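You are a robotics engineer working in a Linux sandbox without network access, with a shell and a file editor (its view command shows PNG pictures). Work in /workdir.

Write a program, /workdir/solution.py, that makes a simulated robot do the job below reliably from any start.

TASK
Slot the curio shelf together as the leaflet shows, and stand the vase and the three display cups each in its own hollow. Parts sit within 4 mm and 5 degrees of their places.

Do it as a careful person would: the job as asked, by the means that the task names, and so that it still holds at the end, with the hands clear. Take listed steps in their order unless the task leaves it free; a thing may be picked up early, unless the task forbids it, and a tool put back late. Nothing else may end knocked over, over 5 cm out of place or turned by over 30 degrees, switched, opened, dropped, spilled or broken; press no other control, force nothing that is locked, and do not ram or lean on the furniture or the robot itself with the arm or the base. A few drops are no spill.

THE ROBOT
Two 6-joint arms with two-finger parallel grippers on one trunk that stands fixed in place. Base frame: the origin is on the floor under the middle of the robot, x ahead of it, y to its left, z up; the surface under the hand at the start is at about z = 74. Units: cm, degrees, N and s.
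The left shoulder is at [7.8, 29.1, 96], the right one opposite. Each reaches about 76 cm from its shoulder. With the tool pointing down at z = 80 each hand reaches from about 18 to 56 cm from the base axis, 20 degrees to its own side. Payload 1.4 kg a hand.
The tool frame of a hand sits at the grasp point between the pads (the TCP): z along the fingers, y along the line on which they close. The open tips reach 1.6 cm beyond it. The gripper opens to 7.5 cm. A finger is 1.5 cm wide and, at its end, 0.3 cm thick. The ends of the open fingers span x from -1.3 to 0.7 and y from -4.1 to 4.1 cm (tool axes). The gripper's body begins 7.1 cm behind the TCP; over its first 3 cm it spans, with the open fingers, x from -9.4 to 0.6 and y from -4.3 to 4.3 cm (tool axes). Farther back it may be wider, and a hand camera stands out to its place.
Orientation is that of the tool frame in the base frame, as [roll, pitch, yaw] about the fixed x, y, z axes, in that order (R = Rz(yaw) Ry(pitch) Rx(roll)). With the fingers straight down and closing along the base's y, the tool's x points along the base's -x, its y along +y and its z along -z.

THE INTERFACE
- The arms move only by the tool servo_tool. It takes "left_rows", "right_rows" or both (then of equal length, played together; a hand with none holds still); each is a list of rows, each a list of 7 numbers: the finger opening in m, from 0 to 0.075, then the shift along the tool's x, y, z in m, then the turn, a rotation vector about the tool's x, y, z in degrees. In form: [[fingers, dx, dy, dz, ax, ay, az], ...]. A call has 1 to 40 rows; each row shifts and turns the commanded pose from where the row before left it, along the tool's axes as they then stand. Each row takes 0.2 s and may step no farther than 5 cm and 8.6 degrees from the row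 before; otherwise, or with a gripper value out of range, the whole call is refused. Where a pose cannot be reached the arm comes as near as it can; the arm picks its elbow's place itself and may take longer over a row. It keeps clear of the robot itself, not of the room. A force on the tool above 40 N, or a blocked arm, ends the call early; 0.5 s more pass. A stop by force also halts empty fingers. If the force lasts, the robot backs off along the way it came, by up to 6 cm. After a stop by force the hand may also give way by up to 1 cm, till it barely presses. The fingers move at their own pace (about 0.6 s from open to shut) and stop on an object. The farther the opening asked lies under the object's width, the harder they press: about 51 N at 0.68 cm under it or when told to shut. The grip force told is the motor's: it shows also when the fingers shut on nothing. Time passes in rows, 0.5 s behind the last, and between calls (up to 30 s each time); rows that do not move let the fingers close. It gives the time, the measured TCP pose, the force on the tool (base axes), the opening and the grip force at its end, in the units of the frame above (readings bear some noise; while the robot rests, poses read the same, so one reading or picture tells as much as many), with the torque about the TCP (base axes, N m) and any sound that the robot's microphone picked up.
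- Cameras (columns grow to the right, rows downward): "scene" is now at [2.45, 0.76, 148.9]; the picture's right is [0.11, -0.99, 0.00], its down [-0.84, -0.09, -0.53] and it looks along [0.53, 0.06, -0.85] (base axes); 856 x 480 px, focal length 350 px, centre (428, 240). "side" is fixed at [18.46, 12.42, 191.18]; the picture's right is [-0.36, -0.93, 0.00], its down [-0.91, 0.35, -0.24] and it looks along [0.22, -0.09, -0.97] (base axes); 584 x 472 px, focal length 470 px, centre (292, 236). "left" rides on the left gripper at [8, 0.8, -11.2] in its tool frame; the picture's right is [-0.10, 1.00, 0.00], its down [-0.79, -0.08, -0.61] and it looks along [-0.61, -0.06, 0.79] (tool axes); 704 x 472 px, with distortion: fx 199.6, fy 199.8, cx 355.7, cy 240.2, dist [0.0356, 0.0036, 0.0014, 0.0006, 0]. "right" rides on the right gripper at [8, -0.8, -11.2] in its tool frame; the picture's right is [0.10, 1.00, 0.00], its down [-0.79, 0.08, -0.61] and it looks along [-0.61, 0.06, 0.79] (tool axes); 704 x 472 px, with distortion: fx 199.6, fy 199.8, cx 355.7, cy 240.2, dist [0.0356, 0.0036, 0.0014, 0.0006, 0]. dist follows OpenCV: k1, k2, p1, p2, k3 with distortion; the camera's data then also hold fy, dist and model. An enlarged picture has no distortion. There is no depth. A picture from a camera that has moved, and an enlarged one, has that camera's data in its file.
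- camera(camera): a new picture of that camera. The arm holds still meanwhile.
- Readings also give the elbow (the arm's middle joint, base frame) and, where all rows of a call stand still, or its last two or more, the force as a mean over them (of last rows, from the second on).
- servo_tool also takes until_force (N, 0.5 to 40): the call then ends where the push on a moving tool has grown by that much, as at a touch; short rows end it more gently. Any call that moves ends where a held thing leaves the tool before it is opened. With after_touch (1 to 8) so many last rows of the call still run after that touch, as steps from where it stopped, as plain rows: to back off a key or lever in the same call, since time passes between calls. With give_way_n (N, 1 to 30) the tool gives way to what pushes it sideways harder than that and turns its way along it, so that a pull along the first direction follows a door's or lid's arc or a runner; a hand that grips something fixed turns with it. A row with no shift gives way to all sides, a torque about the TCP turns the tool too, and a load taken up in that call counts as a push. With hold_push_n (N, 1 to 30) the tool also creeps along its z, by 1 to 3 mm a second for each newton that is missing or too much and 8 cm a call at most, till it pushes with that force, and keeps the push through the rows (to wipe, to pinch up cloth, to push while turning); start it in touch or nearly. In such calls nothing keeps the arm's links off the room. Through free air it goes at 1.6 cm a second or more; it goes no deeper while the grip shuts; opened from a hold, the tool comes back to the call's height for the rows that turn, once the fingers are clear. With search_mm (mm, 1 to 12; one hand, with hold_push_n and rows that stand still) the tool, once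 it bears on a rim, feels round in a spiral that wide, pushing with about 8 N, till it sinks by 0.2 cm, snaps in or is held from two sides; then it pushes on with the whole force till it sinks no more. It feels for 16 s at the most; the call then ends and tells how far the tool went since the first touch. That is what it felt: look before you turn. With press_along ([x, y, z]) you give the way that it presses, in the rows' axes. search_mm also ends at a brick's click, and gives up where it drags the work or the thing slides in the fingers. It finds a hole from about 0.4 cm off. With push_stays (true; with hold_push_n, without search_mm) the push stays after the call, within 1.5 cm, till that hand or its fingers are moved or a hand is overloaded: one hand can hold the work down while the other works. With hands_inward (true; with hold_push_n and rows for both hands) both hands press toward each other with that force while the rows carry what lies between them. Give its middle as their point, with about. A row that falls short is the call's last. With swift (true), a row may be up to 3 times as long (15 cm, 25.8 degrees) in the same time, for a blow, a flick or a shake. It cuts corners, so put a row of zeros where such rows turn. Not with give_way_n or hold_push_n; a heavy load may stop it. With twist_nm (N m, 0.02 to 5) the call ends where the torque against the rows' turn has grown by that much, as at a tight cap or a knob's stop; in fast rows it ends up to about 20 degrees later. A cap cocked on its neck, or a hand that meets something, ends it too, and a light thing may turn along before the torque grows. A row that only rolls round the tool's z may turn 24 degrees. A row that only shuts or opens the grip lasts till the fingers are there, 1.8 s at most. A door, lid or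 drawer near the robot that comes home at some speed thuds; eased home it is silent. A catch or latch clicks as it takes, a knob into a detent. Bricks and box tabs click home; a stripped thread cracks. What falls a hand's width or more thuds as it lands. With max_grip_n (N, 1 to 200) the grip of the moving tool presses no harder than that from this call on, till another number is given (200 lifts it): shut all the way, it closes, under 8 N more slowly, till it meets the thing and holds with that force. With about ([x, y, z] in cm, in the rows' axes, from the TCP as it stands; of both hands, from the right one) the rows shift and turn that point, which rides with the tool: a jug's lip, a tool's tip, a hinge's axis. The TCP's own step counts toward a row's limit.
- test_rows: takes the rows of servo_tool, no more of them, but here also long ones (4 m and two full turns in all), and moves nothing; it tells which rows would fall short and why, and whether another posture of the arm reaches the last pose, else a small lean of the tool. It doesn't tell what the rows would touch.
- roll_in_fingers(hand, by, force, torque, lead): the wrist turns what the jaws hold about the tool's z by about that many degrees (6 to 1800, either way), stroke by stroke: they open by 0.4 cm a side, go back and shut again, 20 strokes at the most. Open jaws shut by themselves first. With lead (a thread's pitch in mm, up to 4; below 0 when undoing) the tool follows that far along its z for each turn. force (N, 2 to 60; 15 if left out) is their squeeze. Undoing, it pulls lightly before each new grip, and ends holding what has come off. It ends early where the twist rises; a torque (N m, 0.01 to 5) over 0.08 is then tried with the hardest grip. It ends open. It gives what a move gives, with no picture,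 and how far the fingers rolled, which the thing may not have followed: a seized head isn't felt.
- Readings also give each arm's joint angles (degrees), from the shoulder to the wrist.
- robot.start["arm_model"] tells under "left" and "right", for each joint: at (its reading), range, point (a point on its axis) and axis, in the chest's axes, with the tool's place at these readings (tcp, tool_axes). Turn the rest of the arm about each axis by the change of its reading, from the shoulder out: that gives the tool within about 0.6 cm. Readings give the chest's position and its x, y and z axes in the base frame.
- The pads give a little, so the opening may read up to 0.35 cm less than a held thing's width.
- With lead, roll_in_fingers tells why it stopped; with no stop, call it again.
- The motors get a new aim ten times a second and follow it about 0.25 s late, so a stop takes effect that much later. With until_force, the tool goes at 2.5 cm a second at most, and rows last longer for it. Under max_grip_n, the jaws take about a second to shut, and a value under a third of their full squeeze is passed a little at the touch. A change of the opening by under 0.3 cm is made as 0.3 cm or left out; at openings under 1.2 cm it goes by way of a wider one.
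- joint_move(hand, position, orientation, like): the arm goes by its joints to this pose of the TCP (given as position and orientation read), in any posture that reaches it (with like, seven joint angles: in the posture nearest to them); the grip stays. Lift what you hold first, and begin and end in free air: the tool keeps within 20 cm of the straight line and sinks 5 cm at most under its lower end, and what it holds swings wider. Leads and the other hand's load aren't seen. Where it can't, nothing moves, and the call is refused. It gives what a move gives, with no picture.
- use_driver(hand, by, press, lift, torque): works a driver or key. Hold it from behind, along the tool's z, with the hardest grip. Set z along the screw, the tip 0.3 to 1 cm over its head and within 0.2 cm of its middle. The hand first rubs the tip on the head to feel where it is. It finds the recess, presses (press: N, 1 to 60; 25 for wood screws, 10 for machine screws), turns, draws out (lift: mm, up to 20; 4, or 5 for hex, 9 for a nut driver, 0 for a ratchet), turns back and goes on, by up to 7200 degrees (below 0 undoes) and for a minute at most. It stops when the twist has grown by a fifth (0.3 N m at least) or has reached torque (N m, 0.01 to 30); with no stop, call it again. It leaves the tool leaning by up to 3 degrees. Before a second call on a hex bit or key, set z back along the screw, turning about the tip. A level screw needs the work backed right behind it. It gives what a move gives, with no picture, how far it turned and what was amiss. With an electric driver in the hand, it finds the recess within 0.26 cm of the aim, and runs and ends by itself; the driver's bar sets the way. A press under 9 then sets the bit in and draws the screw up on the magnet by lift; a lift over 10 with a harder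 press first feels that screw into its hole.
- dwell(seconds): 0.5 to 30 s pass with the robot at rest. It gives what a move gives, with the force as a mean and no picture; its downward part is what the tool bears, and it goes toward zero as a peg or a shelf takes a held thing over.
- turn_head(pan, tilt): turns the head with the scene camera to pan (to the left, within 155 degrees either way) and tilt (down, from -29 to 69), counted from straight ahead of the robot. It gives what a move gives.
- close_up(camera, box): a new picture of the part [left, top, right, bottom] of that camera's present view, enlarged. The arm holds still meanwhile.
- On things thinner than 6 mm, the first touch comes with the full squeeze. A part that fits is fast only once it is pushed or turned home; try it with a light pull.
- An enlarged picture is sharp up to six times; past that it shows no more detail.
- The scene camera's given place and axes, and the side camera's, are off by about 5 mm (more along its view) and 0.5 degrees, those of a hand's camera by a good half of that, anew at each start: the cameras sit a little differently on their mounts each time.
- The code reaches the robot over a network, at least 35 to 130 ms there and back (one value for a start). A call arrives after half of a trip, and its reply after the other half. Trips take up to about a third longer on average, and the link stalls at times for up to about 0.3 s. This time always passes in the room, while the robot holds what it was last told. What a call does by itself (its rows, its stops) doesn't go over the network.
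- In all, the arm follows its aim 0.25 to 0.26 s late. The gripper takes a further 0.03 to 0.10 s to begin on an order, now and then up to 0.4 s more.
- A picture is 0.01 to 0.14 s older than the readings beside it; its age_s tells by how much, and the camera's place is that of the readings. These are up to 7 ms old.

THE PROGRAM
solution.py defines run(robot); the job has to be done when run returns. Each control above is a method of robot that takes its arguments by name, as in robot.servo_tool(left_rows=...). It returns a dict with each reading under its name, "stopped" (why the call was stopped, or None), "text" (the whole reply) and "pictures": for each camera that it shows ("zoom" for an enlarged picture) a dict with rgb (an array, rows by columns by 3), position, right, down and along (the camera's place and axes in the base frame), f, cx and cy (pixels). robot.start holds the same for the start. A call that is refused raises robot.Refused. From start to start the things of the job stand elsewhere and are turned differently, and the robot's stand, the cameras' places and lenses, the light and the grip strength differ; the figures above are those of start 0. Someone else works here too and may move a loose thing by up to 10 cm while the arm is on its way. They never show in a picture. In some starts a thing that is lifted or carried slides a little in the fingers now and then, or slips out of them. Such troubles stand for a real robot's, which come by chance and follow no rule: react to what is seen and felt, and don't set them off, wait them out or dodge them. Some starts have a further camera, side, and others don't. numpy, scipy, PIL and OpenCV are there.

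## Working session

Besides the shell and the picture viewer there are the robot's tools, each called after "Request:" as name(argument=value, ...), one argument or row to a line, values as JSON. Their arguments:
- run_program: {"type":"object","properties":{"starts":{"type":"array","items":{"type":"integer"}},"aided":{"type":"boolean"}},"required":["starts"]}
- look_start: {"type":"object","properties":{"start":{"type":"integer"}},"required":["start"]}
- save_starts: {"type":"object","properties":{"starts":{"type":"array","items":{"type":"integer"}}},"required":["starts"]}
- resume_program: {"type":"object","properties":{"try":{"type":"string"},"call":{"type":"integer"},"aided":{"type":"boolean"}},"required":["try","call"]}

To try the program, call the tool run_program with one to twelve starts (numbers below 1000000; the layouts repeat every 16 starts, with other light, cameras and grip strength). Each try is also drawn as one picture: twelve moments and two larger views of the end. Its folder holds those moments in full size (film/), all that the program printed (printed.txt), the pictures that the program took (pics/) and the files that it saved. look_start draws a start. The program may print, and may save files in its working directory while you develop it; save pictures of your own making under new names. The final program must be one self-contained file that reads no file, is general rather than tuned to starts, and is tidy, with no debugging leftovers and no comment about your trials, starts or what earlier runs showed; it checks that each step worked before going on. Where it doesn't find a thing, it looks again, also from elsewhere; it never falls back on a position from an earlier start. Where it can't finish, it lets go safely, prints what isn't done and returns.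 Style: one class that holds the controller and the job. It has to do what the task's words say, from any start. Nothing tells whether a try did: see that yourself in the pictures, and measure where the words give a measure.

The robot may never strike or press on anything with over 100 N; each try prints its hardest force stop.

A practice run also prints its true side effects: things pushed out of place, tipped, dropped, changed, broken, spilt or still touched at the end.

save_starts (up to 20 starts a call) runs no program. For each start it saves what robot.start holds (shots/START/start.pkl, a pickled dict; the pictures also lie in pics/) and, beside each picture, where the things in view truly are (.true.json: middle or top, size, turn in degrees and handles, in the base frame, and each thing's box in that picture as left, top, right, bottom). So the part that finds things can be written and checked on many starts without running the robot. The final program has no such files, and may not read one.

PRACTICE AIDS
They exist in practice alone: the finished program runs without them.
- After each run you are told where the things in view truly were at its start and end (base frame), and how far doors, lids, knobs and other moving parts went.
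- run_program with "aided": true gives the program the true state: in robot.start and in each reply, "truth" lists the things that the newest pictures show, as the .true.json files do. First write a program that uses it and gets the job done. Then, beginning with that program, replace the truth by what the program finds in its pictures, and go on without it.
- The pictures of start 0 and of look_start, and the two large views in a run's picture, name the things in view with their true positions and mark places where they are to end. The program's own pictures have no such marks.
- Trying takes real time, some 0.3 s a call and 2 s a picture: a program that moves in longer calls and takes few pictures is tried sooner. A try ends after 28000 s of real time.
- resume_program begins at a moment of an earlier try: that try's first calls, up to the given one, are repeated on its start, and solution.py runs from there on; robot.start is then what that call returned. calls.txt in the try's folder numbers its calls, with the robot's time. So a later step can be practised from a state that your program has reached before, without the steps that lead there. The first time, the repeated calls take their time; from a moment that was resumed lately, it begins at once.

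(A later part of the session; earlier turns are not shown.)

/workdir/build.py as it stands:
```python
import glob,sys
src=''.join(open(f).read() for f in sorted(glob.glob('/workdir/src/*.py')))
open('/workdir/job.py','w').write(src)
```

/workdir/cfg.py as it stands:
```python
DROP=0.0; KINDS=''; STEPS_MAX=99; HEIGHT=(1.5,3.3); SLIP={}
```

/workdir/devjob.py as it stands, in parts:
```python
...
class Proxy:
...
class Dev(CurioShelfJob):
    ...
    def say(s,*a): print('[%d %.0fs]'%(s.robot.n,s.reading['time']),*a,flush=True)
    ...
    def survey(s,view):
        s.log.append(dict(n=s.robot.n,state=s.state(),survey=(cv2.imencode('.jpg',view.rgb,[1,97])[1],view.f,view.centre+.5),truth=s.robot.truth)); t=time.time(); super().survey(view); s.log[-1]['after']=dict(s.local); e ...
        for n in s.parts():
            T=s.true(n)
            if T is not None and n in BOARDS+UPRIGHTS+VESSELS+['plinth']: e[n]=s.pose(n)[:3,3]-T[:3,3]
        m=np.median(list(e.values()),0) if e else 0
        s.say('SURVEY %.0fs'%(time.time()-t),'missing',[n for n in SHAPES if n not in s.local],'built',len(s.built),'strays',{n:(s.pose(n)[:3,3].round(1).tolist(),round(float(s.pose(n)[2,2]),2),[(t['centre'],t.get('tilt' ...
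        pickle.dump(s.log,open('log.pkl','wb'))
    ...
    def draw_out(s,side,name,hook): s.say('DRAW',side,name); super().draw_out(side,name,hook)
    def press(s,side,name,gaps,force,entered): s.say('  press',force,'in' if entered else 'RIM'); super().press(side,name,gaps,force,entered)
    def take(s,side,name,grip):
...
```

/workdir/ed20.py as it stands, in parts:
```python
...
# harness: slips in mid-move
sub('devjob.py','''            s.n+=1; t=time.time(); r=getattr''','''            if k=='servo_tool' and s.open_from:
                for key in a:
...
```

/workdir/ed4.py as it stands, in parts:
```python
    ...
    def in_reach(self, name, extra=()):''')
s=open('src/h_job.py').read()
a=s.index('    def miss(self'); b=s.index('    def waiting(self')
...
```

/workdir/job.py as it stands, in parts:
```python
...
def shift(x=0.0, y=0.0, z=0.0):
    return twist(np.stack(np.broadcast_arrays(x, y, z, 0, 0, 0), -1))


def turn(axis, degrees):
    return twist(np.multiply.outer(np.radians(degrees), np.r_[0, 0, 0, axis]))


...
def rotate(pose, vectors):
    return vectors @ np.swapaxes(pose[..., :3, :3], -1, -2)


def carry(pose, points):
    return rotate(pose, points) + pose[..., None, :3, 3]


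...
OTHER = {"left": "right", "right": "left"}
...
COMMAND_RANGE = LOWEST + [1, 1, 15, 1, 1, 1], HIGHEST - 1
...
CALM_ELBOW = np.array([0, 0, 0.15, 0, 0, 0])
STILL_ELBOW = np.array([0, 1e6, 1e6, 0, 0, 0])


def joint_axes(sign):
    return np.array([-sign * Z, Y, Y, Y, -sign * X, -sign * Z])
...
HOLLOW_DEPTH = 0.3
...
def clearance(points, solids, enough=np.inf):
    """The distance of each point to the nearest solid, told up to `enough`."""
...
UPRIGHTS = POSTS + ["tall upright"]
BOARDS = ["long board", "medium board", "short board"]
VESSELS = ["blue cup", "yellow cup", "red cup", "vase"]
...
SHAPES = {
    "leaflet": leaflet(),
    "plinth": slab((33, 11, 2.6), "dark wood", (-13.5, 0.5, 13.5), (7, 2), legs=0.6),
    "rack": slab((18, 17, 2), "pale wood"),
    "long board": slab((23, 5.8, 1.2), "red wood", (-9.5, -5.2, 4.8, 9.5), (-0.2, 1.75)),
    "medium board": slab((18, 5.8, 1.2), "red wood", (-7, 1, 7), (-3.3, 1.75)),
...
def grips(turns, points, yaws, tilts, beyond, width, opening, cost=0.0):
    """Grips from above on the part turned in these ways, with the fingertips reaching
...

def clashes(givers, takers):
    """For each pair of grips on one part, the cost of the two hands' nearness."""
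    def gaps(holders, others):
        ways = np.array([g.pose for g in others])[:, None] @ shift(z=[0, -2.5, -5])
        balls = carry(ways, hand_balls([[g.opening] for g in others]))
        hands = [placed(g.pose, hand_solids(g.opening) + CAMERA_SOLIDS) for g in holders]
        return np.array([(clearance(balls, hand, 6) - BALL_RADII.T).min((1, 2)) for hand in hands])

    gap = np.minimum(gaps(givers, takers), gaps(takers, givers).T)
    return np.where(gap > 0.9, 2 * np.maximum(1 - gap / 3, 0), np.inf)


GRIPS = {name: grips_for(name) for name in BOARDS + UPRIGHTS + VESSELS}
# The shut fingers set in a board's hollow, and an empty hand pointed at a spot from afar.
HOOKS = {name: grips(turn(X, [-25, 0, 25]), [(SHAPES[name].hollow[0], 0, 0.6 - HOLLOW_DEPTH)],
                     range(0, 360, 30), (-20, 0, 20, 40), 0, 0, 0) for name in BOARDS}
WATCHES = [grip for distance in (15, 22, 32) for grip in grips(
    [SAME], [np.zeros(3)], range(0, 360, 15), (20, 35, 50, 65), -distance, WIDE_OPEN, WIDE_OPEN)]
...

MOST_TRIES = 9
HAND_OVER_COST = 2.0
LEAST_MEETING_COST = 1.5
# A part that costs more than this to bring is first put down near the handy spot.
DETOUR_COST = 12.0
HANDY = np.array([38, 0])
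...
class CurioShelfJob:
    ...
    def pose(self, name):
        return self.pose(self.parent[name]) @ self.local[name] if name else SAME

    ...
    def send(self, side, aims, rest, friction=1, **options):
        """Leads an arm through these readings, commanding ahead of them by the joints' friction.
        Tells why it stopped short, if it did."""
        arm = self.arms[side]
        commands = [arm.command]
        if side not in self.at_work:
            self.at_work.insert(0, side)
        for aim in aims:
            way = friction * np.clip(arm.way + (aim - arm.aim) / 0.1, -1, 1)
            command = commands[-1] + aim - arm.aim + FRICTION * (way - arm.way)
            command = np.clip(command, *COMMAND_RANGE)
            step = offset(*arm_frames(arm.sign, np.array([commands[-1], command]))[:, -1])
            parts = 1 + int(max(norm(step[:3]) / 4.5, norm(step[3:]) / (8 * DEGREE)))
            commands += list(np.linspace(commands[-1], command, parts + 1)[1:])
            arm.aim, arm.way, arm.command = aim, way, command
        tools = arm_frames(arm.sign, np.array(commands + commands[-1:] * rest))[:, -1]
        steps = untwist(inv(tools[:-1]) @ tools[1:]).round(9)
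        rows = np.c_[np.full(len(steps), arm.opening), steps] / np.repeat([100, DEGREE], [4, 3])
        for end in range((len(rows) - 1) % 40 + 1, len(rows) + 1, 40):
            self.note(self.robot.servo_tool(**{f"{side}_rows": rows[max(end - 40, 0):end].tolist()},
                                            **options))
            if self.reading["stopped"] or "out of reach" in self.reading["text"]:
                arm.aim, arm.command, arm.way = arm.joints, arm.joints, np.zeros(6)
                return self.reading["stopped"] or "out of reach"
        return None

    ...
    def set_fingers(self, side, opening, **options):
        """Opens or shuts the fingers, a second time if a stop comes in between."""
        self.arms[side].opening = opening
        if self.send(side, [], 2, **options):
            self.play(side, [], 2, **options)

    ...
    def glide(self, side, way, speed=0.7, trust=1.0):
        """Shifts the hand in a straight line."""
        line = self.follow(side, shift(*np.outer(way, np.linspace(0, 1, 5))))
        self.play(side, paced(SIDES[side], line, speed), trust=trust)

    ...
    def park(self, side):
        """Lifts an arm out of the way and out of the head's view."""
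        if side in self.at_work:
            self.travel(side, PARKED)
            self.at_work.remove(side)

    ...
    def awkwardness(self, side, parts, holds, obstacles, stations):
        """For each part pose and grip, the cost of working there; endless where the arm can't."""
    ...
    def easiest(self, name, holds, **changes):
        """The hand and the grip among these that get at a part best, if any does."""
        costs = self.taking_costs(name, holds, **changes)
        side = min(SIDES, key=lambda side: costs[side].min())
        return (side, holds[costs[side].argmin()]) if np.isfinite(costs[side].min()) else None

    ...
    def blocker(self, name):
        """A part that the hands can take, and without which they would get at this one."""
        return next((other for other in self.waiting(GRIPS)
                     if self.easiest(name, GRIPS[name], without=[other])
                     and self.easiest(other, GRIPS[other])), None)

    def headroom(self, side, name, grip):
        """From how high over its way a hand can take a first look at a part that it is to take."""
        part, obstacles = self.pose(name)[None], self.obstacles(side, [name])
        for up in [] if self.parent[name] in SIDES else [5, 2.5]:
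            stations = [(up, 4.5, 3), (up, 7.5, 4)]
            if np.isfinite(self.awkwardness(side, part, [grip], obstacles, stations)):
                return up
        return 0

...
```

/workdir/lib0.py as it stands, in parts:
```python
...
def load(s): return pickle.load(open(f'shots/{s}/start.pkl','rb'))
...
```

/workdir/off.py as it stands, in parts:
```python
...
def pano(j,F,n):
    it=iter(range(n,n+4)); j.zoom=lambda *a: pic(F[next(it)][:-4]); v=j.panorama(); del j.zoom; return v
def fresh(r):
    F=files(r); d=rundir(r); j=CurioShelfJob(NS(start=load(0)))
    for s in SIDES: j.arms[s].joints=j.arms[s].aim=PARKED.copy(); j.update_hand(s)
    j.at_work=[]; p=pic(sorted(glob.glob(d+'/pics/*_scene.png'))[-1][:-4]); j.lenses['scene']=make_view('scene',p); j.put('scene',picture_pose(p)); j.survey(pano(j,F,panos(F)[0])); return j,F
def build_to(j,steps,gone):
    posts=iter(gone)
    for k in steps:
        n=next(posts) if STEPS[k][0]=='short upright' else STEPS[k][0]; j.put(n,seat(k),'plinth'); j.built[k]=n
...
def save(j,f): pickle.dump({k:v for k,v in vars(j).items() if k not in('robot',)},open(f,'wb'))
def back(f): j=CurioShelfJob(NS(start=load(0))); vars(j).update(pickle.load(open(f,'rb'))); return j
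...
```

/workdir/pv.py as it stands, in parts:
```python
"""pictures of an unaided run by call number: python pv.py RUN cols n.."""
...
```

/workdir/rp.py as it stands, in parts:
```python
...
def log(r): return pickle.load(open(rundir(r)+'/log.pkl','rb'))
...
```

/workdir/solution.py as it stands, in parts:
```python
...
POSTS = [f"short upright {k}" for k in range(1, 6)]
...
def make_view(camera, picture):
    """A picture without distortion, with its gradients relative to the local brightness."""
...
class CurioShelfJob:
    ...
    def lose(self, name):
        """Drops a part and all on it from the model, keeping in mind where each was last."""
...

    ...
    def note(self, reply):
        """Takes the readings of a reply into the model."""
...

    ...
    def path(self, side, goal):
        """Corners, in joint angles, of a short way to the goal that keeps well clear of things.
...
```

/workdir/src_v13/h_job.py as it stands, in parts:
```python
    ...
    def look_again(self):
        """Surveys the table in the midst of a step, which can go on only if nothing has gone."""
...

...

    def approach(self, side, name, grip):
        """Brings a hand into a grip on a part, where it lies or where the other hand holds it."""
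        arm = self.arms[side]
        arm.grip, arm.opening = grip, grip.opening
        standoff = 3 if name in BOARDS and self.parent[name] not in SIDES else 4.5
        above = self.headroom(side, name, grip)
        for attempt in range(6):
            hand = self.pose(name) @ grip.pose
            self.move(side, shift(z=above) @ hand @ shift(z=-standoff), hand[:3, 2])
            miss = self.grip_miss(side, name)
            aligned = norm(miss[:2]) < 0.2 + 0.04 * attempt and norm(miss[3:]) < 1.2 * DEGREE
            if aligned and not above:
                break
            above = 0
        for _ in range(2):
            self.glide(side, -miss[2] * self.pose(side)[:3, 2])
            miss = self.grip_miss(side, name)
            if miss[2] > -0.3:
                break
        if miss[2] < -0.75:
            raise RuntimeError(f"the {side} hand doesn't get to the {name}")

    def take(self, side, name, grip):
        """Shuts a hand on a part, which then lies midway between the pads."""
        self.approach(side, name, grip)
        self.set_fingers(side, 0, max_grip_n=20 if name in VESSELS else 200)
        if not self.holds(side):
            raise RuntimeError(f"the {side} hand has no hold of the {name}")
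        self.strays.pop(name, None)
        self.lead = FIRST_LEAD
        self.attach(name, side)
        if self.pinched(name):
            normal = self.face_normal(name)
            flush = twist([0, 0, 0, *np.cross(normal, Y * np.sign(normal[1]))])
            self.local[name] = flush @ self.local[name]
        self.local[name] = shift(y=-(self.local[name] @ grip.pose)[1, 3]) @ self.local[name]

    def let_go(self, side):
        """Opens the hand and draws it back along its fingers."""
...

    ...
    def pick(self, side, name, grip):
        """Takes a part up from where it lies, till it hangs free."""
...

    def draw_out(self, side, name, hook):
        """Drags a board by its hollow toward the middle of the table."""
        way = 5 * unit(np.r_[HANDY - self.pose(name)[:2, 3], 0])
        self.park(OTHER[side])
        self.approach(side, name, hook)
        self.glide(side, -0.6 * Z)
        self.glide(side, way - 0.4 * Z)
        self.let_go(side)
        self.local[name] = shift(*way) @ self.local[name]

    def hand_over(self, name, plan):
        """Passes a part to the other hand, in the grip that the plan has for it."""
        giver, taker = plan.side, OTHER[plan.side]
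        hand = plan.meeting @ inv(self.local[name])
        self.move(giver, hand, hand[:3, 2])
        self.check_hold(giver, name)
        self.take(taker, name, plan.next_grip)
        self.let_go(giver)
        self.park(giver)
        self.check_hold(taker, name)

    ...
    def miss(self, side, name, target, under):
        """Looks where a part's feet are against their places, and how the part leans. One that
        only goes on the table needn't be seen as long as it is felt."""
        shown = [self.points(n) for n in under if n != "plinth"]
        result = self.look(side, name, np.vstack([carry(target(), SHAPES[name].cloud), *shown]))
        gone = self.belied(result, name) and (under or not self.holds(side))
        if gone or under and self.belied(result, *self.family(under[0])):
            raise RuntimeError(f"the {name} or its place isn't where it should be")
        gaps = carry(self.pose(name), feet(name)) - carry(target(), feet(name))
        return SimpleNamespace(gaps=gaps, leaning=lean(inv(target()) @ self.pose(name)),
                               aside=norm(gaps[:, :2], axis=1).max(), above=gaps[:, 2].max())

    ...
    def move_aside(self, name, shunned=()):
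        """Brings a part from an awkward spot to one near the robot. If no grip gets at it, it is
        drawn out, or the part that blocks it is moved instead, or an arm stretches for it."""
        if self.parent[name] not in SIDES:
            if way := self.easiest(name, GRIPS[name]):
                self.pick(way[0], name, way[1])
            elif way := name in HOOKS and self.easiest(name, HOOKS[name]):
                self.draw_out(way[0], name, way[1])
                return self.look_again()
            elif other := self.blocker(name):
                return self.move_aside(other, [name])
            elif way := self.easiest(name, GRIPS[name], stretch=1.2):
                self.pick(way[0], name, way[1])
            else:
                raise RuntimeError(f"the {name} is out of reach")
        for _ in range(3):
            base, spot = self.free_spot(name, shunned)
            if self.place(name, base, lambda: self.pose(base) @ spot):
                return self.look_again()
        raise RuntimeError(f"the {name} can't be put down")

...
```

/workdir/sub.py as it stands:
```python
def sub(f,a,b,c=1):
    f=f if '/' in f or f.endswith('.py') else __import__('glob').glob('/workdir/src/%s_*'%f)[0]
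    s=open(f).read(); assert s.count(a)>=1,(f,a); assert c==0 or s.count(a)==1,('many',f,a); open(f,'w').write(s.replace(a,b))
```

```bash
cd /workdir; cat > ed24.py <<'E'
from sub import sub
sub('a','''STILL_ELBOW = np.array([0, 1e6, 1e6, 0, 0, 0])
''','''STILL_ELBOW = np.array([0, 1e6, 1e6, 0, 0, 0])
# The turns that bend the elbow by a degree and keep the hand on its line from the shoulder.
BENDING = np.array([0, -0.5, 1, -0.5, 0, 0])
''')
sub('f','''            command = np.clip(command, *COMMAND_RANGE)
''','''            command += max(COMMAND_RANGE[0][2] - command[2], 0) * BENDING
            command = np.clip(command, *COMMAND_RANGE)
''')
sub('b','''    return SimpleNamespace(
        half=half, colour="red wood", edges=np.vstack(edges), solids=solids,''','''    return SimpleNamespace(
        half=half, colour="red wood", holes=holes, edges=np.vstack(edges), solids=solids,''')
sub('b','''def clashes(givers, takers):''','''def tugs_for(name):
    """The holds by which a part that no grip gets at can be drawn out: the shut fingers set in
    a board's hollow or an upright's hole, or a nip on a vessel's rim."""
    shape = SHAPES[name]
    if name in BOARDS:
        return grips(turn(X, [-25, 0, 25]), [(shape.hollow[0], 0, 0.6 - HOLLOW_DEPTH)],
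                     range(0, 360, 30), (-20, 0, 20, 40), 0, 0, 0)
    if name in UPRIGHTS:
        return grips(turn(Y, [90, -90]), [(x, 0, 0.1) for x in shape.holes],
                     range(0, 360, 15), range(-20, 61, 10), 0, 0, 0)
    around, top = turn(Z, np.arange(0, 360, 10)), shape.half[2]
    if name == "vase":
        return grips(around, [(0, 0, top - 0.3)], (0,), range(0, 81, 10), 0.5, 2.6, 3.8)
    return grips(around, [(0, y, top + 0.3) for y in (-2.2, 2.2)], (0,), range(0, 61, 10),
                 1, 0.7, 2.6)


def clashes(givers, takers):''')
sub('b','''# The shut fingers set in a board's hollow, and an empty hand pointed at a spot from afar.
HOOKS = {name: grips(turn(X, [-25, 0, 25]), [(SHAPES[name].hollow[0], 0, 0.6 - HOLLOW_DEPTH)],
                     range(0, 360, 30), (-20, 0, 20, 40), 0, 0, 0) for name in BOARDS}
''','''TUGS = {name: tugs_for(name) for name in GRIPS}
# An empty hand pointed at a spot from afar.
''')
sub('g','''    def headroom(self, side, name, grip):''','''    def tugging_way(self, side, name):
        """The short shift that takes a part toward the handy spot and clear of other things."""
        ways = 5 * rotate(turn(Z, np.arange(0, 360, 10)), X)
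        poses, obstacles = shift(*ways.T) @ self.pose(name), self.obstacles(side, [name])
        gaps = clearance(carry(poses, SHAPES[name].cloud), obstacles[1:], 1.5).min(1)
        reaching = self.awkwardness(side, poses, [self.arms[side].grip], obstacles, [(0, 0, 1)])
        costs = norm(poses[:, :2, 3] - HANDY, axis=1) - 3 * gaps + np.minimum(reaching[:, 0], 10)
        return ways[costs.argmin()]

    def headroom(self, side, name, grip):''')
sub('h','''    def approach(self, side, name, grip):
        """Brings a hand into a grip on a part, where it lies or where the other hand holds it."""''','''    def approach(self, side, name, grip, most=SHORTFALL):
        """Brings a hand into a grip on a part, where it lies or where the other hand holds it.
        Gives by how much the fingers stay short of that, which may be so much at the most."""''')
sub('h','''        if miss[2] < -0.75:
            raise RuntimeError(f"the {side} hand doesn't get to the {name}")

    def take(self, side, name, grip):
        """Shuts a hand on a part, which then lies midway between the pads."""
        self.approach(side, name, grip)
''','''        if -miss[2] > most:
            raise RuntimeError(f"the {side} hand doesn't get to the {name}")
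        return -miss[2]

    def tug(self, side, name):
        """Shifts a part by the fingertips, which lift a vessel a little and drag all else."""
        way, start = self.tugging_way(side, name), self.pose(side)
        if name in VESSELS:
            self.set_fingers(side, 0, max_grip_n=GENTLE)
            self.glide(side, 1.5 * Z)
            self.glide(side, way)
            for _ in range(2):
                self.glide(side, (start - self.pose(side))[2, 3] * Z)
        else:
            self.glide(side, -0.6 * Z)
            self.glide(side, way - 0.4 * Z)
        self.local[name] = shift(*(self.pose(side) - start)[:2, 3]) @ self.local[name]
        self.let_go(side)

    def take(self, side, name, grip):
        """Shuts a hand on a part, which then lies midway between the pads. A vessel that only
        the very fingertips get to is first brought nearer."""
        most = TIP_SHORTFALL if name in VESSELS and not self.parent[name] else SHORTFALL
        if self.approach(side, name, grip, most) > SHORTFALL:
            self.tug(side, name)
            self.approach(side, name, grip)
''')
sub('h','max_grip_n=20 if name in VESSELS else 200','max_grip_n=GENTLE if name in VESSELS else 200')
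s=open('src/h_job.py').read(); a=s.index('    def draw_out('); b=s.index('    def hand_over(')
open('src/h_job.py','w').write(s[:a]+'''    def draw_out(self, side, name, hold):
        """Tugs a part out of an awkward spot, and looks where that leaves it."""
        self.park(OTHER[side])
        self.approach(side, name, hold)
        self.tug(side, name)
        self.look_again()

'''+s[b:])
sub('h','''        """Brings a part from an awkward spot to one near the robot. If no grip gets at it, it is
        drawn out, or the part that blocks it is moved instead, or an arm stretches for it."""''','''        """Brings a part from an awkward spot to one near the robot. If no grip gets at it, the
        part that blocks it is moved instead, or it is drawn out, or an arm stretches for it."""''')
sub('h','''            elif way := name in HOOKS and self.easiest(name, HOOKS[name]):
                self.draw_out(way[0], name, way[1])
                return self.look_again()
            elif other := self.blocker(name):
                return self.move_aside(other, [name])
            elif way := self.easiest(name, GRIPS[name], stretch=1.2):
                self.pick(way[0], name, way[1])
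''','''            elif other := self.blocker(name):
                return self.move_aside(other, [name])
            elif way := self.easiest(name, TUGS[name]):
                return self.draw_out(way[0], name, way[1])
            elif way := self.easiest(name, GRIPS[name], stretch=TIP_SHORTFALL):
                self.pick(way[0], name, way[1])
''')
sub('e','''MOST_TRIES = 9
''','''MOST_TRIES = 9
# The force on a vessel, and how far the fingers may stay short of a grip or of a mere nip.
GENTLE = 20
SHORTFALL, TIP_SHORTFALL = 0.75, 1.9
''')
sub('devjob.py','''    def press(s,''','''    def tug(s,side,name): s.robot.busy=(); s.say('TUG',side,name,s.tugging_way(side,name),s.pose(side)[:3,3],'z',s.pose(side)[:3,2]); super().tug(side,name); s.say('  tugged',s.pose(name)[:3,3])
    def press(s,''')
E
python ed24.py; python build.py; python lint.py
cat > t60.py <<'E'
from off import *
for e in log('038_start180'):
    if e['n'] in (239,241,243,254,256,258) and 'pics' in e:
        a=e['state']['arms']['left']; print(e['n'],'joints',a.joints,'cmd',a.command,'bias',a.bias[:6])
def t(j,n):
    print(n,j.pose(n)[:3,3],'grip',bool(j.easiest(n,GRIPS[n])),'blocker',j.blocker(n),end=' '); w=j.easiest(n,TUGS[n])
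    if w: j.arms[w[0]].grip=w[1]; way=j.tugging_way(w[0],n); print('tug',w[0],(j.pose(n)@w[1].pose)[:3,2],way); return way
    w=j.easiest(n,GRIPS[n],stretch=1.9); print('stretch',bool(w))
j=back('/tmp/s224.pkl'); n='yellow cup'
for k in range(3): w=t(j,n); j.local[n]=shift(*w)@j.local[n]
j=back('/tmp/s219.pkl'); n='short upright 5'
for k in range(3):
    w=t(j,n)
    if w is None: break
    j.local[n]=shift(*w)@j.local[n]
j,F=fresh('039_start228'); save(j,'/tmp/s228.pkl'); n='vase'
for x in (0,.7,1.5,2.2,3): j.local[n]=shift(81.2+x,45.4,78.8); t(j,n)
E
OMP_NUM_THREADS=1 python t60.py
```

```text
used once: ['__init__']
no docstring: ['__init__', 'cost']
long: []
239 joints [-11.8  72.7  59.  -32.   88.5  -0.8] cmd [-11.24  74.47  57.63 -30.96  89.2   -1.45] bias [ 0.39 -0.58 -0.56 -0.94  0.53  0.15]
241 joints [-11.6  91.4  21.  -13.2  88.6  -0.8] cmd [-11.16  92.48  21.57 -12.98  89.29  -1.33] bias [ 0.35 -0.47 -0.59 -1.    0.53  0.14]
243 joints [-11.6  92.4  19.3 -12.4  88.6  -0.9] cmd [-11.15  92.55  21.57 -13.61  89.3   -1.32] bias [ 0.33 -0.5  -0.59 -1.03  0.53  0.12]
254 joints [-11.6  71.3  60.4 -31.3  89.   -0.9] cmd [-11.01  72.93  59.42 -30.49  89.54  -1.8 ] bias [ 0.36 -0.49 -0.6  -0.98  0.52  0.2 ]
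256 joints [-11.5  91.7  19.5 -11.1  89.   -0.9] cmd [-10.95  91.74  21.85 -11.8   89.6   -1.72] bias [ 0.35 -0.46 -0.61 -1.01  0.52  0.2 ]
258 joints [-11.5  91.3  20.7 -11.4  89.1  -1. ] cmd [-10.94  91.79  21.85 -12.26  89.6   -1.71] bias [ 0.33 -0.4  -0.58 -1.01  0.54  0.19]
yellow cup [72.78 55.07 75.46] grip True blocker short board stretch TrueTraceback (most recent call last):
  File "/workdir/t60.py", line 10, in <module>
    for k in range(3): w=t(j,n); j.local[n]=shift(*w)@j.local[n]
                                            ~~~~~^^^^
TypeError: job.shift() argument after * must be an iterable, not NoneType
```

```bash
cd /workdir; python - <<'E'
from sub import sub
sub('b','(0,), range(0, 61, 10),\n                 1, 0.7, 2.6)','(0,), range(2, 59, 8),\n                 1, 0.7, 2.6)')
E
sed -i 's/for k in range(3): w=t(j,n); j.local\[n\]=shift(\*w)@j.local\[n\]/for p in [(72.8,55.1),(72.8,56.6),(75,56.6),(76,50),(78,45),(60,56.8)]: j.local[n]=shift(*p,75.46); t(j,n)/' t60.py; OMP_NUM_THREADS=1 python t60.py | tail -n +7
```

```text
yellow cup [72.8  55.1  75.46] grip False blocker None tug left [ 0.84  0.15 -0.53] [-3.21 -3.83  0.  ]
yellow cup [72.8  56.6  75.46] grip False blocker None tug left [ 0.8   0.29 -0.53] [-3.21 -3.83  0.  ]
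yellow cup [75.   56.6  75.46] grip False blocker None stretch False
yellow cup [76.   50.   75.46] grip False blocker None tug left [ 0.84  0.15 -0.53] [-3.21 -3.83  0.  ]
yellow cup [78.   45.   75.46] grip False blocker None stretch True
yellow cup [60.   56.8  75.46] grip True blocker short board tug left [ 0.66  0.38 -0.64] [-1.71 -4.7   0.  ]
short upright 5 [60.91 -5.56 76.92] grip False blocker None tug right [ 0.48  0.56 -0.67] [-4.33 -2.5   0.  ]
short upright 5 [56.58 -8.06 76.92] grip False blocker None tug right [ 0.42  0.45 -0.79] [-5.  0.  0.]
short upright 5 [51.58 -8.06 76.92] grip True blocker short board tug right [ 0.24  0.54 -0.81] [-4.92  0.87  0.  ]
vase [81.2 45.4 78.8] grip True blocker long board tug left [ 0.97  0.17 -0.17] [-3.83 -3.21  0.  ]
vase [81.9 45.4 78.8] grip True blocker long board tug left [ 0.97  0.17 -0.17] [-3.83 -3.21  0.  ]
vase [82.7 45.4 78.8] grip False blocker None stretch True
vase [83.4 45.4 78.8] grip False blocker None stretch True
vase [84.2 45.4 78.8] grip False blocker None stretch False
```

```bash
cd /workdir; sed -n '243,247p' runs/039_start228/calls.txt; sed -n '384,387p' runs/039_start224/calls.txt; sed -n '453,457p' runs/039_start219/calls.txt
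cat > mk2.py <<'E'
from off import *
for r,n,steps,keep in [('039_start228',246,5,None),('039_start224',386,8,None),('039_start219',456,9,None)]:
    j,F=fresh(r); build_to(j,range(steps),POSTS)
    for p in POSTS:
        if p not in j.built.values(): j.lose(p); j.strays[p]=shift(60,-8,82) if '219' in r else j.strays[p]
    j.survey(pano(j,F,n)); print(r,'missing',[x for x in SHAPES if x not in j.local],j.built,{k:(j.parent.get(k),j.pose(k)[:3,3]) for k in j.strays if k in j.local})
    for p in list(j.strays):
        if j.parent.get(p)=='rack': del j.strays[p]
    pickle.dump({k:vars(j)[k] for k in ('local','parent','room','bare','scene_doubt','built','strays')},open('/workdir/v/r%s.pkl'%r[-3:],'wb'))
E
OMP_NUM_THREADS=1 python mk2.py
cat > res2.py <<'E'
import sys,contextlib; sys.path.insert(0,'/workdir')
from devjob import *
import cfg
def go(robot):
    t=robot.start['time']; k='228' if t<600 else '224' if t<900 else '219'; cfg.STEPS_MAX={'228':6,'224':9,'219':10}[k]
    pics={c:robot.camera(camera=c)['pictures'][c] for c in('left','right','scene')}
    p=Proxy(robot); p.start={**robot.start,'pictures':pics}; j=Dev(p); j.log=[]; j.dropped=set(); j.luck=np.random.default_rng(0); j.t0=time.time()
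    j.lenses['scene']=make_view('scene',pics['scene']); vars(j).update(pickle.load(open('/workdir/v/r%s.pkl'%k,'rb'))); j.note(robot.start); j.at_work=[]
    job.MOST_TRIES=3
    if k=='224': GRIPS['yellow cup'],keep=[g for g in GRIPS['yellow cup']],0
    try: j.run()
    except Exception: traceback.print_exc(limit=-4,file=sys.stdout)
    j.say('END real %.0fs'%(time.time()-j.t0)); pickle.dump(j.log,open('log.pkl','wb'))
def run(robot):
    with open('log.txt','w') as f, contextlib.redirect_stdout(f): go(robot)
    print(''.join(l for l in open('log.txt') if ' look ' not in l and ' miss ' not in l)[-1500:])
E
cp res2.py solution.py; OMP_NUM_THREADS=1 python dry.py -v 12 11 | cut -c1-700
```

```text
243 513.0 s close_up
244 519.4 s servo_tool
245 524.3 s servo_tool
246 524.4 s close_up
247 524.5 s close_up
384 816.6 s servo_tool
385 822.2 s servo_tool
386 822.3 s close_up
387 822.4 s close_up
453 1005.1 s close_up
454 1010.6 s servo_tool
455 1015.0 s servo_tool
456 1015.1 s close_up
457 1015.3 s close_up
039_start228 missing [] {0: 'short upright 1', 1: 'short upright 2', 2: 'tall upright', 3: 'medium board', 4: 'blue cup'} {'short upright 3': ('rack', array([ 44.07, -16.34,  79.02])), 'short upright 4': ('rack', array([ 44.74, -22.3 ,  79.03])), 'short upright 5': ('rack', array([ 53.62, -15.26,  79.01]))}
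039_start224 missing [] {0: 'short upright 1', 1: 'short upright 2', 2: 'tall upright', 3: 'medium board', 4: 'blue cup', 5: 'vase', 6: 'short upright 3', 7: 'long board'} {'short upright 4': ('rack', array([ 54.07, -16.34,  79.  ])), 'short upright 5': ('rack', array([ 45.19, -23.35,  79.  ]))}
039_start219 missing [] {0: 'short upright 1', 1: 'short upright 2', 2: 'tall upright', 3: 'medium board', 4: 'blue cup', 5: 'vase', 6: 'short upright 3', 7: 'long board', 8: 'yellow cup'} {'short upright 4': ('rack', array([ 62.29, -17.96,  79.04])), 'short upright 5': (None, array([62.25, -5.73, 75.28]))}
12 built 13 calls 225 cpu 72s {'gap': ((0.0), 53, 1, 'medium board', '12/16', [35.3, 22.7, 74.2], ['lower', 'line_up', 'move']), 'cargo': ((1.3), 91, 'vase', '16/32', ['lower', 'line_up', 'move'])}
   TR:u4/1.2 w75/17 TR:u1/1.2 w76/17 TR:tall/1.2 w- TL:medium/5.8 aside(None) TL:medium/5.8 w87/24 TL:blue w85/17 TL:vase w48/24 TR:u3/1.2 w76/17 TL:long/5.8 TR:long/1.2 w61/17 TL:yellow w85/17 TR:u2/1.2 w79/17 TL:u5/5.8 w116/17 DRAWr TL:short/5.8 TR:short/1.2 w36/17 TL:red w102/17 
11 built 13 calls 217 cpu 60s {'gap': ((0.1), 54, 2, 'long board', '12/16', [40.5, 14.4, 74.2], ['lower', 'line_up', 'move']), 'cargo': ((1.6), 54, 'long board', '1/16', ['lower', 'line_up', 'move'])}
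   TL:u1/1.2 w76/17 TR:u3/1.2 w60/24 TR:tall/1.2 w69/24 TL:long/1.35 aside(None) TL:medium/5.8 w107/24 TL:blue w70/17 TL:vase w66/17 TL:u2/1.2 w76/17 TL:long/5.8 TR:long/1.2 w50/24 TL:yellow w100/17 TR:u5/1.2 w35/34 TR:u4/1.2 w60/24 TL:short/5.8 TR:short/1.2 w33/17 TL:red w90/17 
```

```bash
cd /workdir; python - <<'E'
from sub import sub
sub('res2.py',"""    if k=='224': GRIPS['yellow cup'],keep=[g for g in GRIPS['yellow cup']],0
""","")
sub('res2.py',"def go(robot):","""class Dev2(Dev):
    def taking_costs(s,name,holds,**k):
        c=super().taking_costs(name,holds,**k)
        return {a:b+np.inf for a,b in c.items()} if name=='yellow cup' and holds is GRIPS[name] and s.pose(name)[1,3]>54.3 and s.pose(name)[0,3]>70 else c
    def glide(s,side,way,*a,**k):
        super().glide(side,way,*a,**k); r=s.arms[side]; print('      glide',way,'->',s.pose(side)[:3,3],'q',r.joints,'cmd',r.command,'w',s.reading[side+'_width'])
def go(robot):""")
sub('res2.py',"j=Dev(p)","j=Dev2(p)")
sub('res2.py',"' miss ' not in l)","' miss ' not in l and ' glide ' not in l)")
E
cp res2.py solution.py
```

```text
(no output)
```

Request:
resume_program(
  try="039_start228",
  call=245,
  aided=true,
)

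```text
start 228: the program ran to its end; ended at 656 s after 67 calls; force stops 0; side effects: none; picture: runs/040_start228/film.png
truly, at the start (base frame, cm): shelf plinth middle [60.1, 18.4, 75.3], turned 92.0 degrees; short upright middle [43.8, -10.4, 79.0], turned -83.0 degrees; short upright middle [44.5, -16.4, 79.0], turned -83.0 degrees; short upright middle [45.1, -22.3, 79.0], turned -83.0 degrees; short upright middle [53.3, -9.3, 79.0], turned -83.0 degrees; short upright middle [54.0, -15.3, 79.0], turned -83.0 degrees; tall upright middle [54.7, -21.3, 82.6], turned -83.0 degrees; medium shelf board middle [38.5, 28.9, 74.6], turned -91.0 degrees; display cup middle [35.3, 46.6, 75.5], turned 167.0 degrees; long shelf board middle [48.0, 20.8, 74.6], turned -97.0 degrees; display cup middle [53.2, 51.9, 75.5], turned 99.0 degrees; short shelf board middle [42.3, 1.6, 74.6], turned 166.0 degrees; display cup middle [51.5, 43.9, 75.5], turned 75.0 degrees; bud vase middle [81.2, 45.4, 78.8], turned 18.0 degrees; notched bearer middle [51.5, -47.2, 75.0], turned 0.0 degrees; drip pan middle [51.5, -36.5, 75.1], turned 0.0 degrees
truly, at the end (base frame, cm): shelf plinth middle [60.1, 18.4, 75.3], turned 92.0 degrees; short upright middle [60.7, 4.9, 79.6], turned -88.0 degrees; short upright middle [44.5, -16.4, 79.0], turned -83.0 degrees; short upright middle [45.1, -22.3, 79.0], turned -83.0 degrees; short upright middle [60.1, 18.9, 79.6], turned -88.0 degrees; short upright middle [54.0, -15.3, 79.0], turned -83.0 degrees; tall upright middle [59.6, 31.9, 83.2], turned -88.0 degrees; medium shelf board middle [60.3, 11.9, 83.2], turned 92.0 degrees; display cup middle [60.5, 8.7, 85.0], turned 61.0 degrees; long shelf board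 middle [48.0, 20.8, 74.6], turned -97.0 degrees; display cup middle [53.2, 51.9, 75.5], turned 99.0 degrees; short shelf board middle [42.3, 1.6, 74.6], turned 166.0 degrees; display cup middle [51.5, 43.9, 75.5], turned 75.0 degrees; bud vase middle [60.0, 25.4, 81.0], turned 53.0 degrees
[4 524s] SURVEY 1s missing [] built 5 strays {} off {}
[4 524s] TAKE left vase w 2.6 at [-0.35 -0.06  4.2 ] q [-13.  91.  23. -13.  85.  -1.]
[12 552s] TUG left vase [-3.83 -3.21  0.  ] [79.35 44.75 83.11] z [ 0.96  0.22 -0.2 ]
   ** call 15 bud vase at [79.3 42.9 78.9] 17.0 nearest known [81.2 45.4 78.8]
[19 572s]   tugged [78.95 42.75 78.8 ]
[32 601s]   width 2.56 18.7
[36 608s] PLACE left vase on plinth
[39 616s]   watch right
[58 645s]   placed real 139s robot 118s
[64 656s] SURVEY 1s missing [] built 6 strays {} off {}
Not in place: short upright, long board, yellow cup, short upright, short upright, short board, red cup
[64 656s] END real 152s
```

```bash
cd /workdir; d=$(ls -d runs/040*); cut -c1-200 $d/log.txt | head -60
```

```text
[4 524s] SURVEY 1s missing [] built 5 strays {} off {}
[4 524s] TAKE left vase w 2.6 at [-0.35 -0.06  4.2 ] q [-13.  91.  23. -13.  85.  -1.]
[6 537s]   look l vase ag 0.78/0.78 hand [-0.55  0.06  0.36] 1.0° part [0.06 0.   0.  ] 0.0°
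[8 542s]   look l vase ag 0.62/0.62 hand [-0.12  0.07 -0.12] 0.3° part [-0.02 -0.    0.  ] 0.0°
      glide [ 4.63  0.64 -0.83] -> [79.22 45.18 83.2 ] q [-12.6  84.5  35.9 -20.5  84.6  -1.7] cmd [-11.34  95.15  17.   -10.69  84.96  -2.25] w 5.15
[10 548s]   look l vase ag 0.76/0.76 hand [-0.12 -0.24 -0.02] 2.7° part [ 0.06 -0.   -0.  ] 0.0°
      glide [ 1.76  0.33 -0.33] -> [79.14 44.71 83.05] q [-12.4  84.7  35.6 -20.2  84.7  -1.7] cmd [-11.29  95.18  17.   -10.85  85.01  -2.17] w 5.15
[12 552s]   look l vase ag 0.72/0.72 hand [0.21 0.05 0.06] 2.5° part [ 0.01  0.   -0.  ] 0.0°
[12 552s] TUG left vase [-3.83 -3.21  0.  ] [79.35 44.75 83.11] z [ 0.96  0.22 -0.2 ]
      glide [0.  0.  1.5] -> [79.1  44.76 82.61] q [-12.4  84.5  35.8 -18.7  84.9  -1.7] cmd [-11.29  91.04  20.63  -9.72  85.01  -2.17] w 1.84
   ** call 15 bud vase at [79.3 42.9 78.9] 17.0 nearest known [81.2 45.4 78.8]
      glide [-3.83 -3.21  0.  ] -> [77.23 42.24 82.75] q [-10.1  75.4  55.4 -29.9  87.9  -1.3] cmd [ -8.86  76.68  51.17 -27.34  87.38  -0.78] w 1.84
      glide [0.   0.   0.36] -> [77.1  42.23 82.73] q [-10.1  75.   55.8 -29.4  88.   -1.1] cmd [ -8.86  76.15  51.38 -25.52  87.38  -0.78] w 1.84
      glide [0.   0.   0.38] -> [77.07 42.06 82.7 ] q [-10.   74.8  55.8 -28.7  87.9  -1.1] cmd [ -8.86  75.59  51.6  -25.18  87.38  -0.78] w 1.84
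      glide [-4.72 -1.16  1.17] -> [72.66 40.74 83.62] q [ -9.5  62.8  78.3 -38.3  88.   -1. ] cmd [ -8.47  62.91  75.82 -38.18  87.76  -0.69] w 5.04
[19 572s]   tugged [78.95 42.75 78.8 ]
[21 576s]   look l vase ag 0.66/0.66 hand [-0.01 -0.17  0.08] 1.9° part [-0.01 -0.01  0.  ] 0.0°
[23 581s]   look l vase ag 0.72/0.72 hand [-0.31 -0.24 -0.06] 1.8° part [ 0. -0. -0.] 0.0°
[25 586s]   look l vase ag 0.69/0.69 hand [-0.02  0.04  0.13] 0.3° part [ 0.01  0.   -0.  ] 0.0°
[27 590s]   look l vase ag 0.73/0.73 hand [-0.02  0.01 -0.11] 0.0° part [ 0.05 -0.04  0.  ] 0.0°
      glide [ 4.43  0.59 -0.78] -> [78.26 42.6  82.91] q [-12.2  80.1  46.3 -26.9  79.7  -3.1] cmd [-11.15  85.3   37.97 -22.41  79.59  -3.79] w 5.04
[29 595s]   look l vase ag 0.68/0.68 hand [-0.08  0.38  0.03] 1.4° part [0.01 0.   0.  ] 0.0°
      glide [ 0.4   0.05 -0.07] -> [78.45 43.04 83.09] q [-12.2  80.9  44.4 -26.   79.7  -3.1] cmd [-11.12  86.98  34.57 -20.7   79.62  -3.74] w 5.04
[31 598s]   look l vase ag 0.68/0.68 hand [ 0.   -0.02 -0.14] 0.7° part [ 0.  0. -0.] 0.0°
[32 601s]   width 2.56 18.7
      glide [0. 0. 4.] -> [77.85 42.8  83.35] q [-12.1  77.9  46.1 -20.9  79.8  -3.2] cmd [-11.12  79.45  39.18 -17.27  79.62  -3.74] w 2.56
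[34 604s]   look l vase ag 0.62/0.62 hand [0. 0. 0.] 0.0° part [ 0.06 -0.18 -0.05] 0.3°
      glide [0. 0. 4.] -> [77.91 42.71 86.92] q [-12.   73.5  46.3 -16.3  79.9  -3.2] cmd [-11.12  74.32  40.22 -13.18  79.62  -3.74] w 2.56
[36 608s]   look l vase ag 0.75/0.75 hand [0. 0. 0.] 0.0° part [ 0.    0.03 -0.05] 3.8°
[36 608s] PLACE left vase on plinth
[39 616s]   look l vase ag 0.75/0.79 hand [ 0.29 -0.28 -0.6 ] 4.7° part [-0.01  0.05  0.16] 2.8° err [ 0.07 -0.16 -0.02]
        miss 2.91 above [3.78 3.78] lean 2.8  at [ 2.55 -1.41]
[39 616s]   watch right
[41 624s]   look r vase ag 0.59/0.80 hand [-0.33 -0.78 -0.83] 4.3° part [-0.05 -0.13 -0.34] 1.9°
[45 629s]   look l vase ag 0.78/0.77 hand [ 0.07  0.04 -0.08] 0.3° part [0.07 0.16 0.15] 1.2° err [-0.   -0.03 -0.  ]
        miss 0.25 above [0.8 0.8] lean 2.7  at [-0.18  0.17]
[49 634s]   look l vase ag 0.80/0.78 hand [-0.   -0.03 -0.03] 0.1° part [0.01 0.01 0.03] 0.3° err [ 0.09 -0.05 -0.1 ]
        miss 0.05 above [1.01 1.01] lean 2.5  at [-0.04 -0.04]
[53 639s]   look l vase ag 0.72/0.77 hand [0.05 0.05 0.1 ] 0.4° part [ 0.03 -0.   -0.01] 0.5° err [ 0.07 -0.03 -0.12]
        miss 0.12 above [-0.02 -0.02] lean 2.3  at [0.12 0.01]
      glide [-3.85 -3.06  0.91] -> [55.78 22.35 85.39] q [ 24.2  42.5 112.4 -39.9 151.5  18.7] cmd [ 24.74  42.26 112.09 -40.52 151.25  17.99] w 4.97
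[58 645s]   look l vase ag 0.71/0.77 hand [-0.03  0.25 -0.16] 0.1° part [ 0.01 -0.08  0.  ] 0.0° err [0.01 0.09 0.  ]
        miss 0.08 above [0. 0.] lean 0.0  at [0.08 0.02]
[58 645s]   placed real 139s robot 118s
[64 656s] SURVEY 1s missing [] built 6 strays {} off {}
Not in place: short upright, long board, yellow cup, short upright, short upright, short board, red cup
[64 656s] END real 152s
```

```bash
cd /workdir; python - <<'E'
from sub import sub
sub('h','''            self.glide(side, 1.5 * Z)
            self.glide(side, way)
            for _ in range(2):
                self.glide(side, (start - self.pose(side))[2, 3] * Z)
''','''            for _ in range(3):
                if self.pose(side)[2, 3] < start[2, 3] + 0.4:
                    self.glide(side, 2 * Z)
            self.glide(side, way)
            for _ in range(2):
                self.glide(side, (start[2, 3] - 0.3 - self.pose(side)[2, 3]) * Z)
''')
E
python build.py
```

```text
(no output)
```

Request:
resume_program(
  try="039_start224",
  call=385,
  aided=true,
)

```text
start 224: the program ran to its end; ended at 944 s after 63 calls; force stops 0; side effects: none; picture: runs/041_start224/film.png
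truly, at the start (base frame, cm): shelf plinth middle [55.1, 16.6, 75.3], turned -93.0 degrees; short upright middle [44.3, -11.9, 79.0], turned -84.0 degrees; short upright middle [44.9, -17.8, 79.0], turned -84.0 degrees; short upright middle [45.5, -23.8, 79.0], turned -84.0 degrees; short upright middle [53.9, -10.9, 79.0], turned -84.0 degrees; short upright middle [54.5, -16.9, 79.0], turned -84.0 degrees; tall upright middle [55.1, -22.8, 82.6], turned -84.0 degrees; medium shelf board middle [31.5, 29.3, 74.6], turned -85.0 degrees; display cup middle [50.7, 42.1, 75.5], turned 132.0 degrees; long shelf board middle [41.9, 14.9, 74.6], turned -97.0 degrees; display cup middle [66.2, 53.4, 75.5], turned 97.0 degrees; short shelf board middle [32.9, -7.0, 74.6], turned -66.0 degrees; display cup middle [40.0, 46.5, 75.5], turned 42.0 degrees; bud vase middle [64.1, 42.1, 78.8], turned 5.0 degrees; notched bearer middle [46.5, -47.2, 75.0], turned 0.0 degrees; drip pan middle [46.5, -36.5, 75.1], turned 0.0 degrees
truly, at the end (base frame, cm): shelf plinth middle [55.1, 16.6, 75.3], turned -93.0 degrees; short upright middle [55.7, 30.0, 79.6], turned -93.0 degrees; short upright middle [55.3, 22.0, 86.8], turned -93.0 degrees; short upright middle [45.3, -23.6, 79.0], turned -84.0 degrees; short upright middle [55.0, 16.0, 79.6], turned -93.0 degrees; short upright middle [54.3, -16.7, 79.0], turned -84.0 degrees; tall upright middle [54.4, 3.1, 83.2], turned -92.0 degrees; medium shelf board middle [55.3, 23.0, 83.2], turned -93.0 degrees; display cup middle [55.5, 26.3, 85.0], turned 100.0 degrees; long shelf board middle [54.9, 12.5, 90.4], turned -92.0 degrees; display cup middle [55.0, 12.8, 92.2], turned -32.0 degrees; short shelf board middle [32.9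, -7.0, 74.6], turned -66.0 degrees; display cup middle [40.0, 46.5, 75.5], turned 42.0 degrees; bud vase middle [54.8, 9.7, 81.0], turned -29.0 degrees
[4 822s] SURVEY 1s missing [] built 8 strays {} off {}
[4 822s] DRAW left yellow cup
[14 850s] TUG left yellow cup [-3.21 -3.83  0.  ] [72.11 52.18 76.93] z [ 0.82  0.25 -0.52]
   ** call 16 display cup at [72.2 52.1 75.6] 99.0 nearest known [73.7 54.6 75.5]
[20 867s]   tugged [71.14 52.39 75.46]
[25 874s] SURVEY 1s missing [] built 8 strays {} off {}
[25 874s] TAKE left yellow cup w 5.1 at [-0.49 -0.18  1.19] q [-18.  80.  39.   5.  91.   3.]
[34 899s]   width 4.86 20.0
[36 902s] PLACE left yellow cup on plinth
[39 911s]   watch right
[54 933s]   placed real 86s robot 74s
[60 943s] SURVEY 1s missing [] built 9 strays {} off {}
Not in place: short upright, short upright, short board, red cup
[60 943s] END real 92s
```

```bash
cd /workdir; d=$(ls -d runs/041*); cut -c1-200 $d/log.txt | head -60
```

```text
[4 822s] SURVEY 1s missing [] built 8 strays {} off {}
[4 822s] DRAW left yellow cup
[6 832s]   look l yellow cup ag 0.77/0.77 hand [-1.97  0.11 -0.25] 0.8° part [0.04 0.01 0.  ] 0.0°
[8 837s]   look l yellow cup ag 0.68/0.68 hand [-0.39 -0.55 -0.12] 1.8° part [ 0.06  0.02 -0.  ] 0.0°
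[10 841s]   look l yellow cup ag 0.69/0.69 hand [-0.02  0.05  0.07] 0.1° part [ 0.   -0.06 -0.  ] 0.0°
      glide [ 3.81  0.93 -2.46] -> [71.3  52.19 77.02] q [-19.7  85.3  28.    9.6  84.1  -2.6] cmd [-19.88  91.13  19.84  11.63  84.99  -1.47] w 2.61
[12 847s]   look l yellow cup ag 0.62/0.62 hand [ 0.16 -0.13  0.01] 2.5° part [-0.02 -0.02 -0.  ] 0.0°
      glide [ 0.82  0.25 -0.55] -> [71.89 52.04 76.96] q [-19.6  86.8  25.8   9.3  84.   -2.5] cmd [-19.84  93.05  17.    12.74  85.02  -1.44] w 2.61
[14 850s]   look l yellow cup ag 0.63/0.63 hand [ 0.22  0.13 -0.04] 0.4° part [-0.01 -0.01 -0.  ] 0.0°
[14 850s] TUG left yellow cup [-3.21 -3.83  0.  ] [72.11 52.18 76.93] z [ 0.82  0.25 -0.52]
   ** call 16 display cup at [72.2 52.1 75.6] 99.0 nearest known [73.7 54.6 75.5]
      glide [-3.21 -3.83  0.  ] -> [70.33 49.69 77.37] q [-17.5  73.5  54.3  -8.4  86.8  -1.9] cmd [-17.2   74.57  54.06  -5.58  87.26  -0.05] w 0.6
      glide [-0.   -0.   -0.75] -> [70.33 49.56 77.17] q [-17.4  73.7  54.3  -8.5  86.9  -1.5] cmd [-17.2   77.41  51.44  -6.3   87.26  -0.05] w 0.6
      glide [-0.   -0.   -0.55] -> [70.45 49.59 77.23] q [-17.4  73.9  53.9  -8.5  86.9  -1.5] cmd [-17.2   78.17  51.21  -6.84  87.26  -0.05] w 0.6
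      glide [-4.15 -1.33  2.46] -> [64.82 47.27 75.72] q [-16.9  63.2  76.  -14.3  87.   -1.1] cmd [-17.17  62.8   75.56 -15.33  87.29  -0.03] w 2.58
[20 867s]   tugged [71.14 52.39 75.46]
[25 874s] SURVEY 1s missing [] built 8 strays {} off {}
[25 874s] TAKE left yellow cup w 5.1 at [-0.49 -0.18  1.19] q [-18.  80.  39.   5.  91.   3.]
[27 883s]   look l yellow cup ag 0.80/0.80 hand [ 0.42 -0.22 -0.11] 2.3° part [-0.04 -0.02  0.  ] 0.0°
[29 887s]   look l yellow cup ag 0.70/0.70 hand [-0.62 -0.12  0.21] 1.7° part [ 0.03  0.01 -0.  ] 0.0°
[31 891s]   look l yellow cup ag 0.69/0.69 hand [ 0.03 -0.26 -0.08] 0.8° part [-0.03 -0.02  0.  ] 0.0°
      glide [ 3.43  1.61 -2.41] -> [70.43 51.54 76.64] q [-17.8  80.4  38.7   4.3  95.1   5.4] cmd [-18.78  84.72  33.58   7.02  95.03   5.12] w 6.96
[33 896s]   look l yellow cup ag 0.72/0.72 hand [0.17 0.09 0.1 ] 0.8° part [-0. -0.  0.] 0.0°
[34 899s]   width 4.86 20.0
      glide [0. 0. 4.] -> [69.9  51.47 78.1 ] q [-17.9  78.   38.5   9.6  94.8   5. ] cmd [-18.78  78.15  34.27  11.4   95.03   5.12] w 4.86
[36 902s]   look l yellow cup ag 0.76/0.76 hand [0. 0. 0.] 0.0° part [-0.15  0.15 -0.02] 7.6°
[36 902s] PLACE left yellow cup on plinth
[39 911s]   look l yellow cup ag 0.65/0.75 hand [0.4  0.52 0.68] 1.0° part [-0.2   0.11 -0.08] 5.9° err [0.02 0.24 0.07]
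        miss 0.70 above [5.1 5.1] lean 6.1  at [0.48 0.51]
[39 911s]   watch right
[41 918s]   look r yellow cup ag 0.54/0.78 hand [-0.35 -0.45 -0.7 ] 3.7° part [ 0.04  0.02 -0.08] 0.1°
[45 923s]   look l yellow cup ag 0.67/0.78 hand [ 0.1  -0.01 -0.04] 0.2° part [ 0.04 -0.03 -0.01] 0.3° err [-0.07  0.12  0.04]
        miss 0.12 above [0.97 0.97] lean 0.3  at [-0.06  0.11]
[49 927s]   look l yellow cup ag 0.64/0.78 hand [0.1  0.03 0.06] 0.1° part [-0. -0. -0.] 0.2° err [-0.01  0.09 -0.01]
        miss 0.12 above [0.03 0.03] lean 0.5  at [0.11 0.04]
      glide [-3.65  1.64  3.  ] -> [50.74 14.67 95.85] q [ 16.   13.6 108.2   5.3  82.2   1.8] cmd [ 14.57  14.2  107.65   6.11  81.41   1.71] w 7.02
[54 933s]   look l yellow cup ag 0.77/0.77 hand [-0.06  0.05 -0.14] 0.3° part [-0.02  0.04  0.03] 0.2° err [ 0.02  0.04 -0.01]
        miss 0.08 above [0.03 0.03] lean 0.2  at [0.08 0.02]
[54 933s]   placed real 86s robot 74s
[60 943s] SURVEY 1s missing [] built 9 strays {} off {}
Not in place: short upright, short upright, short board, red cup
[60 943s] END real 92s
```

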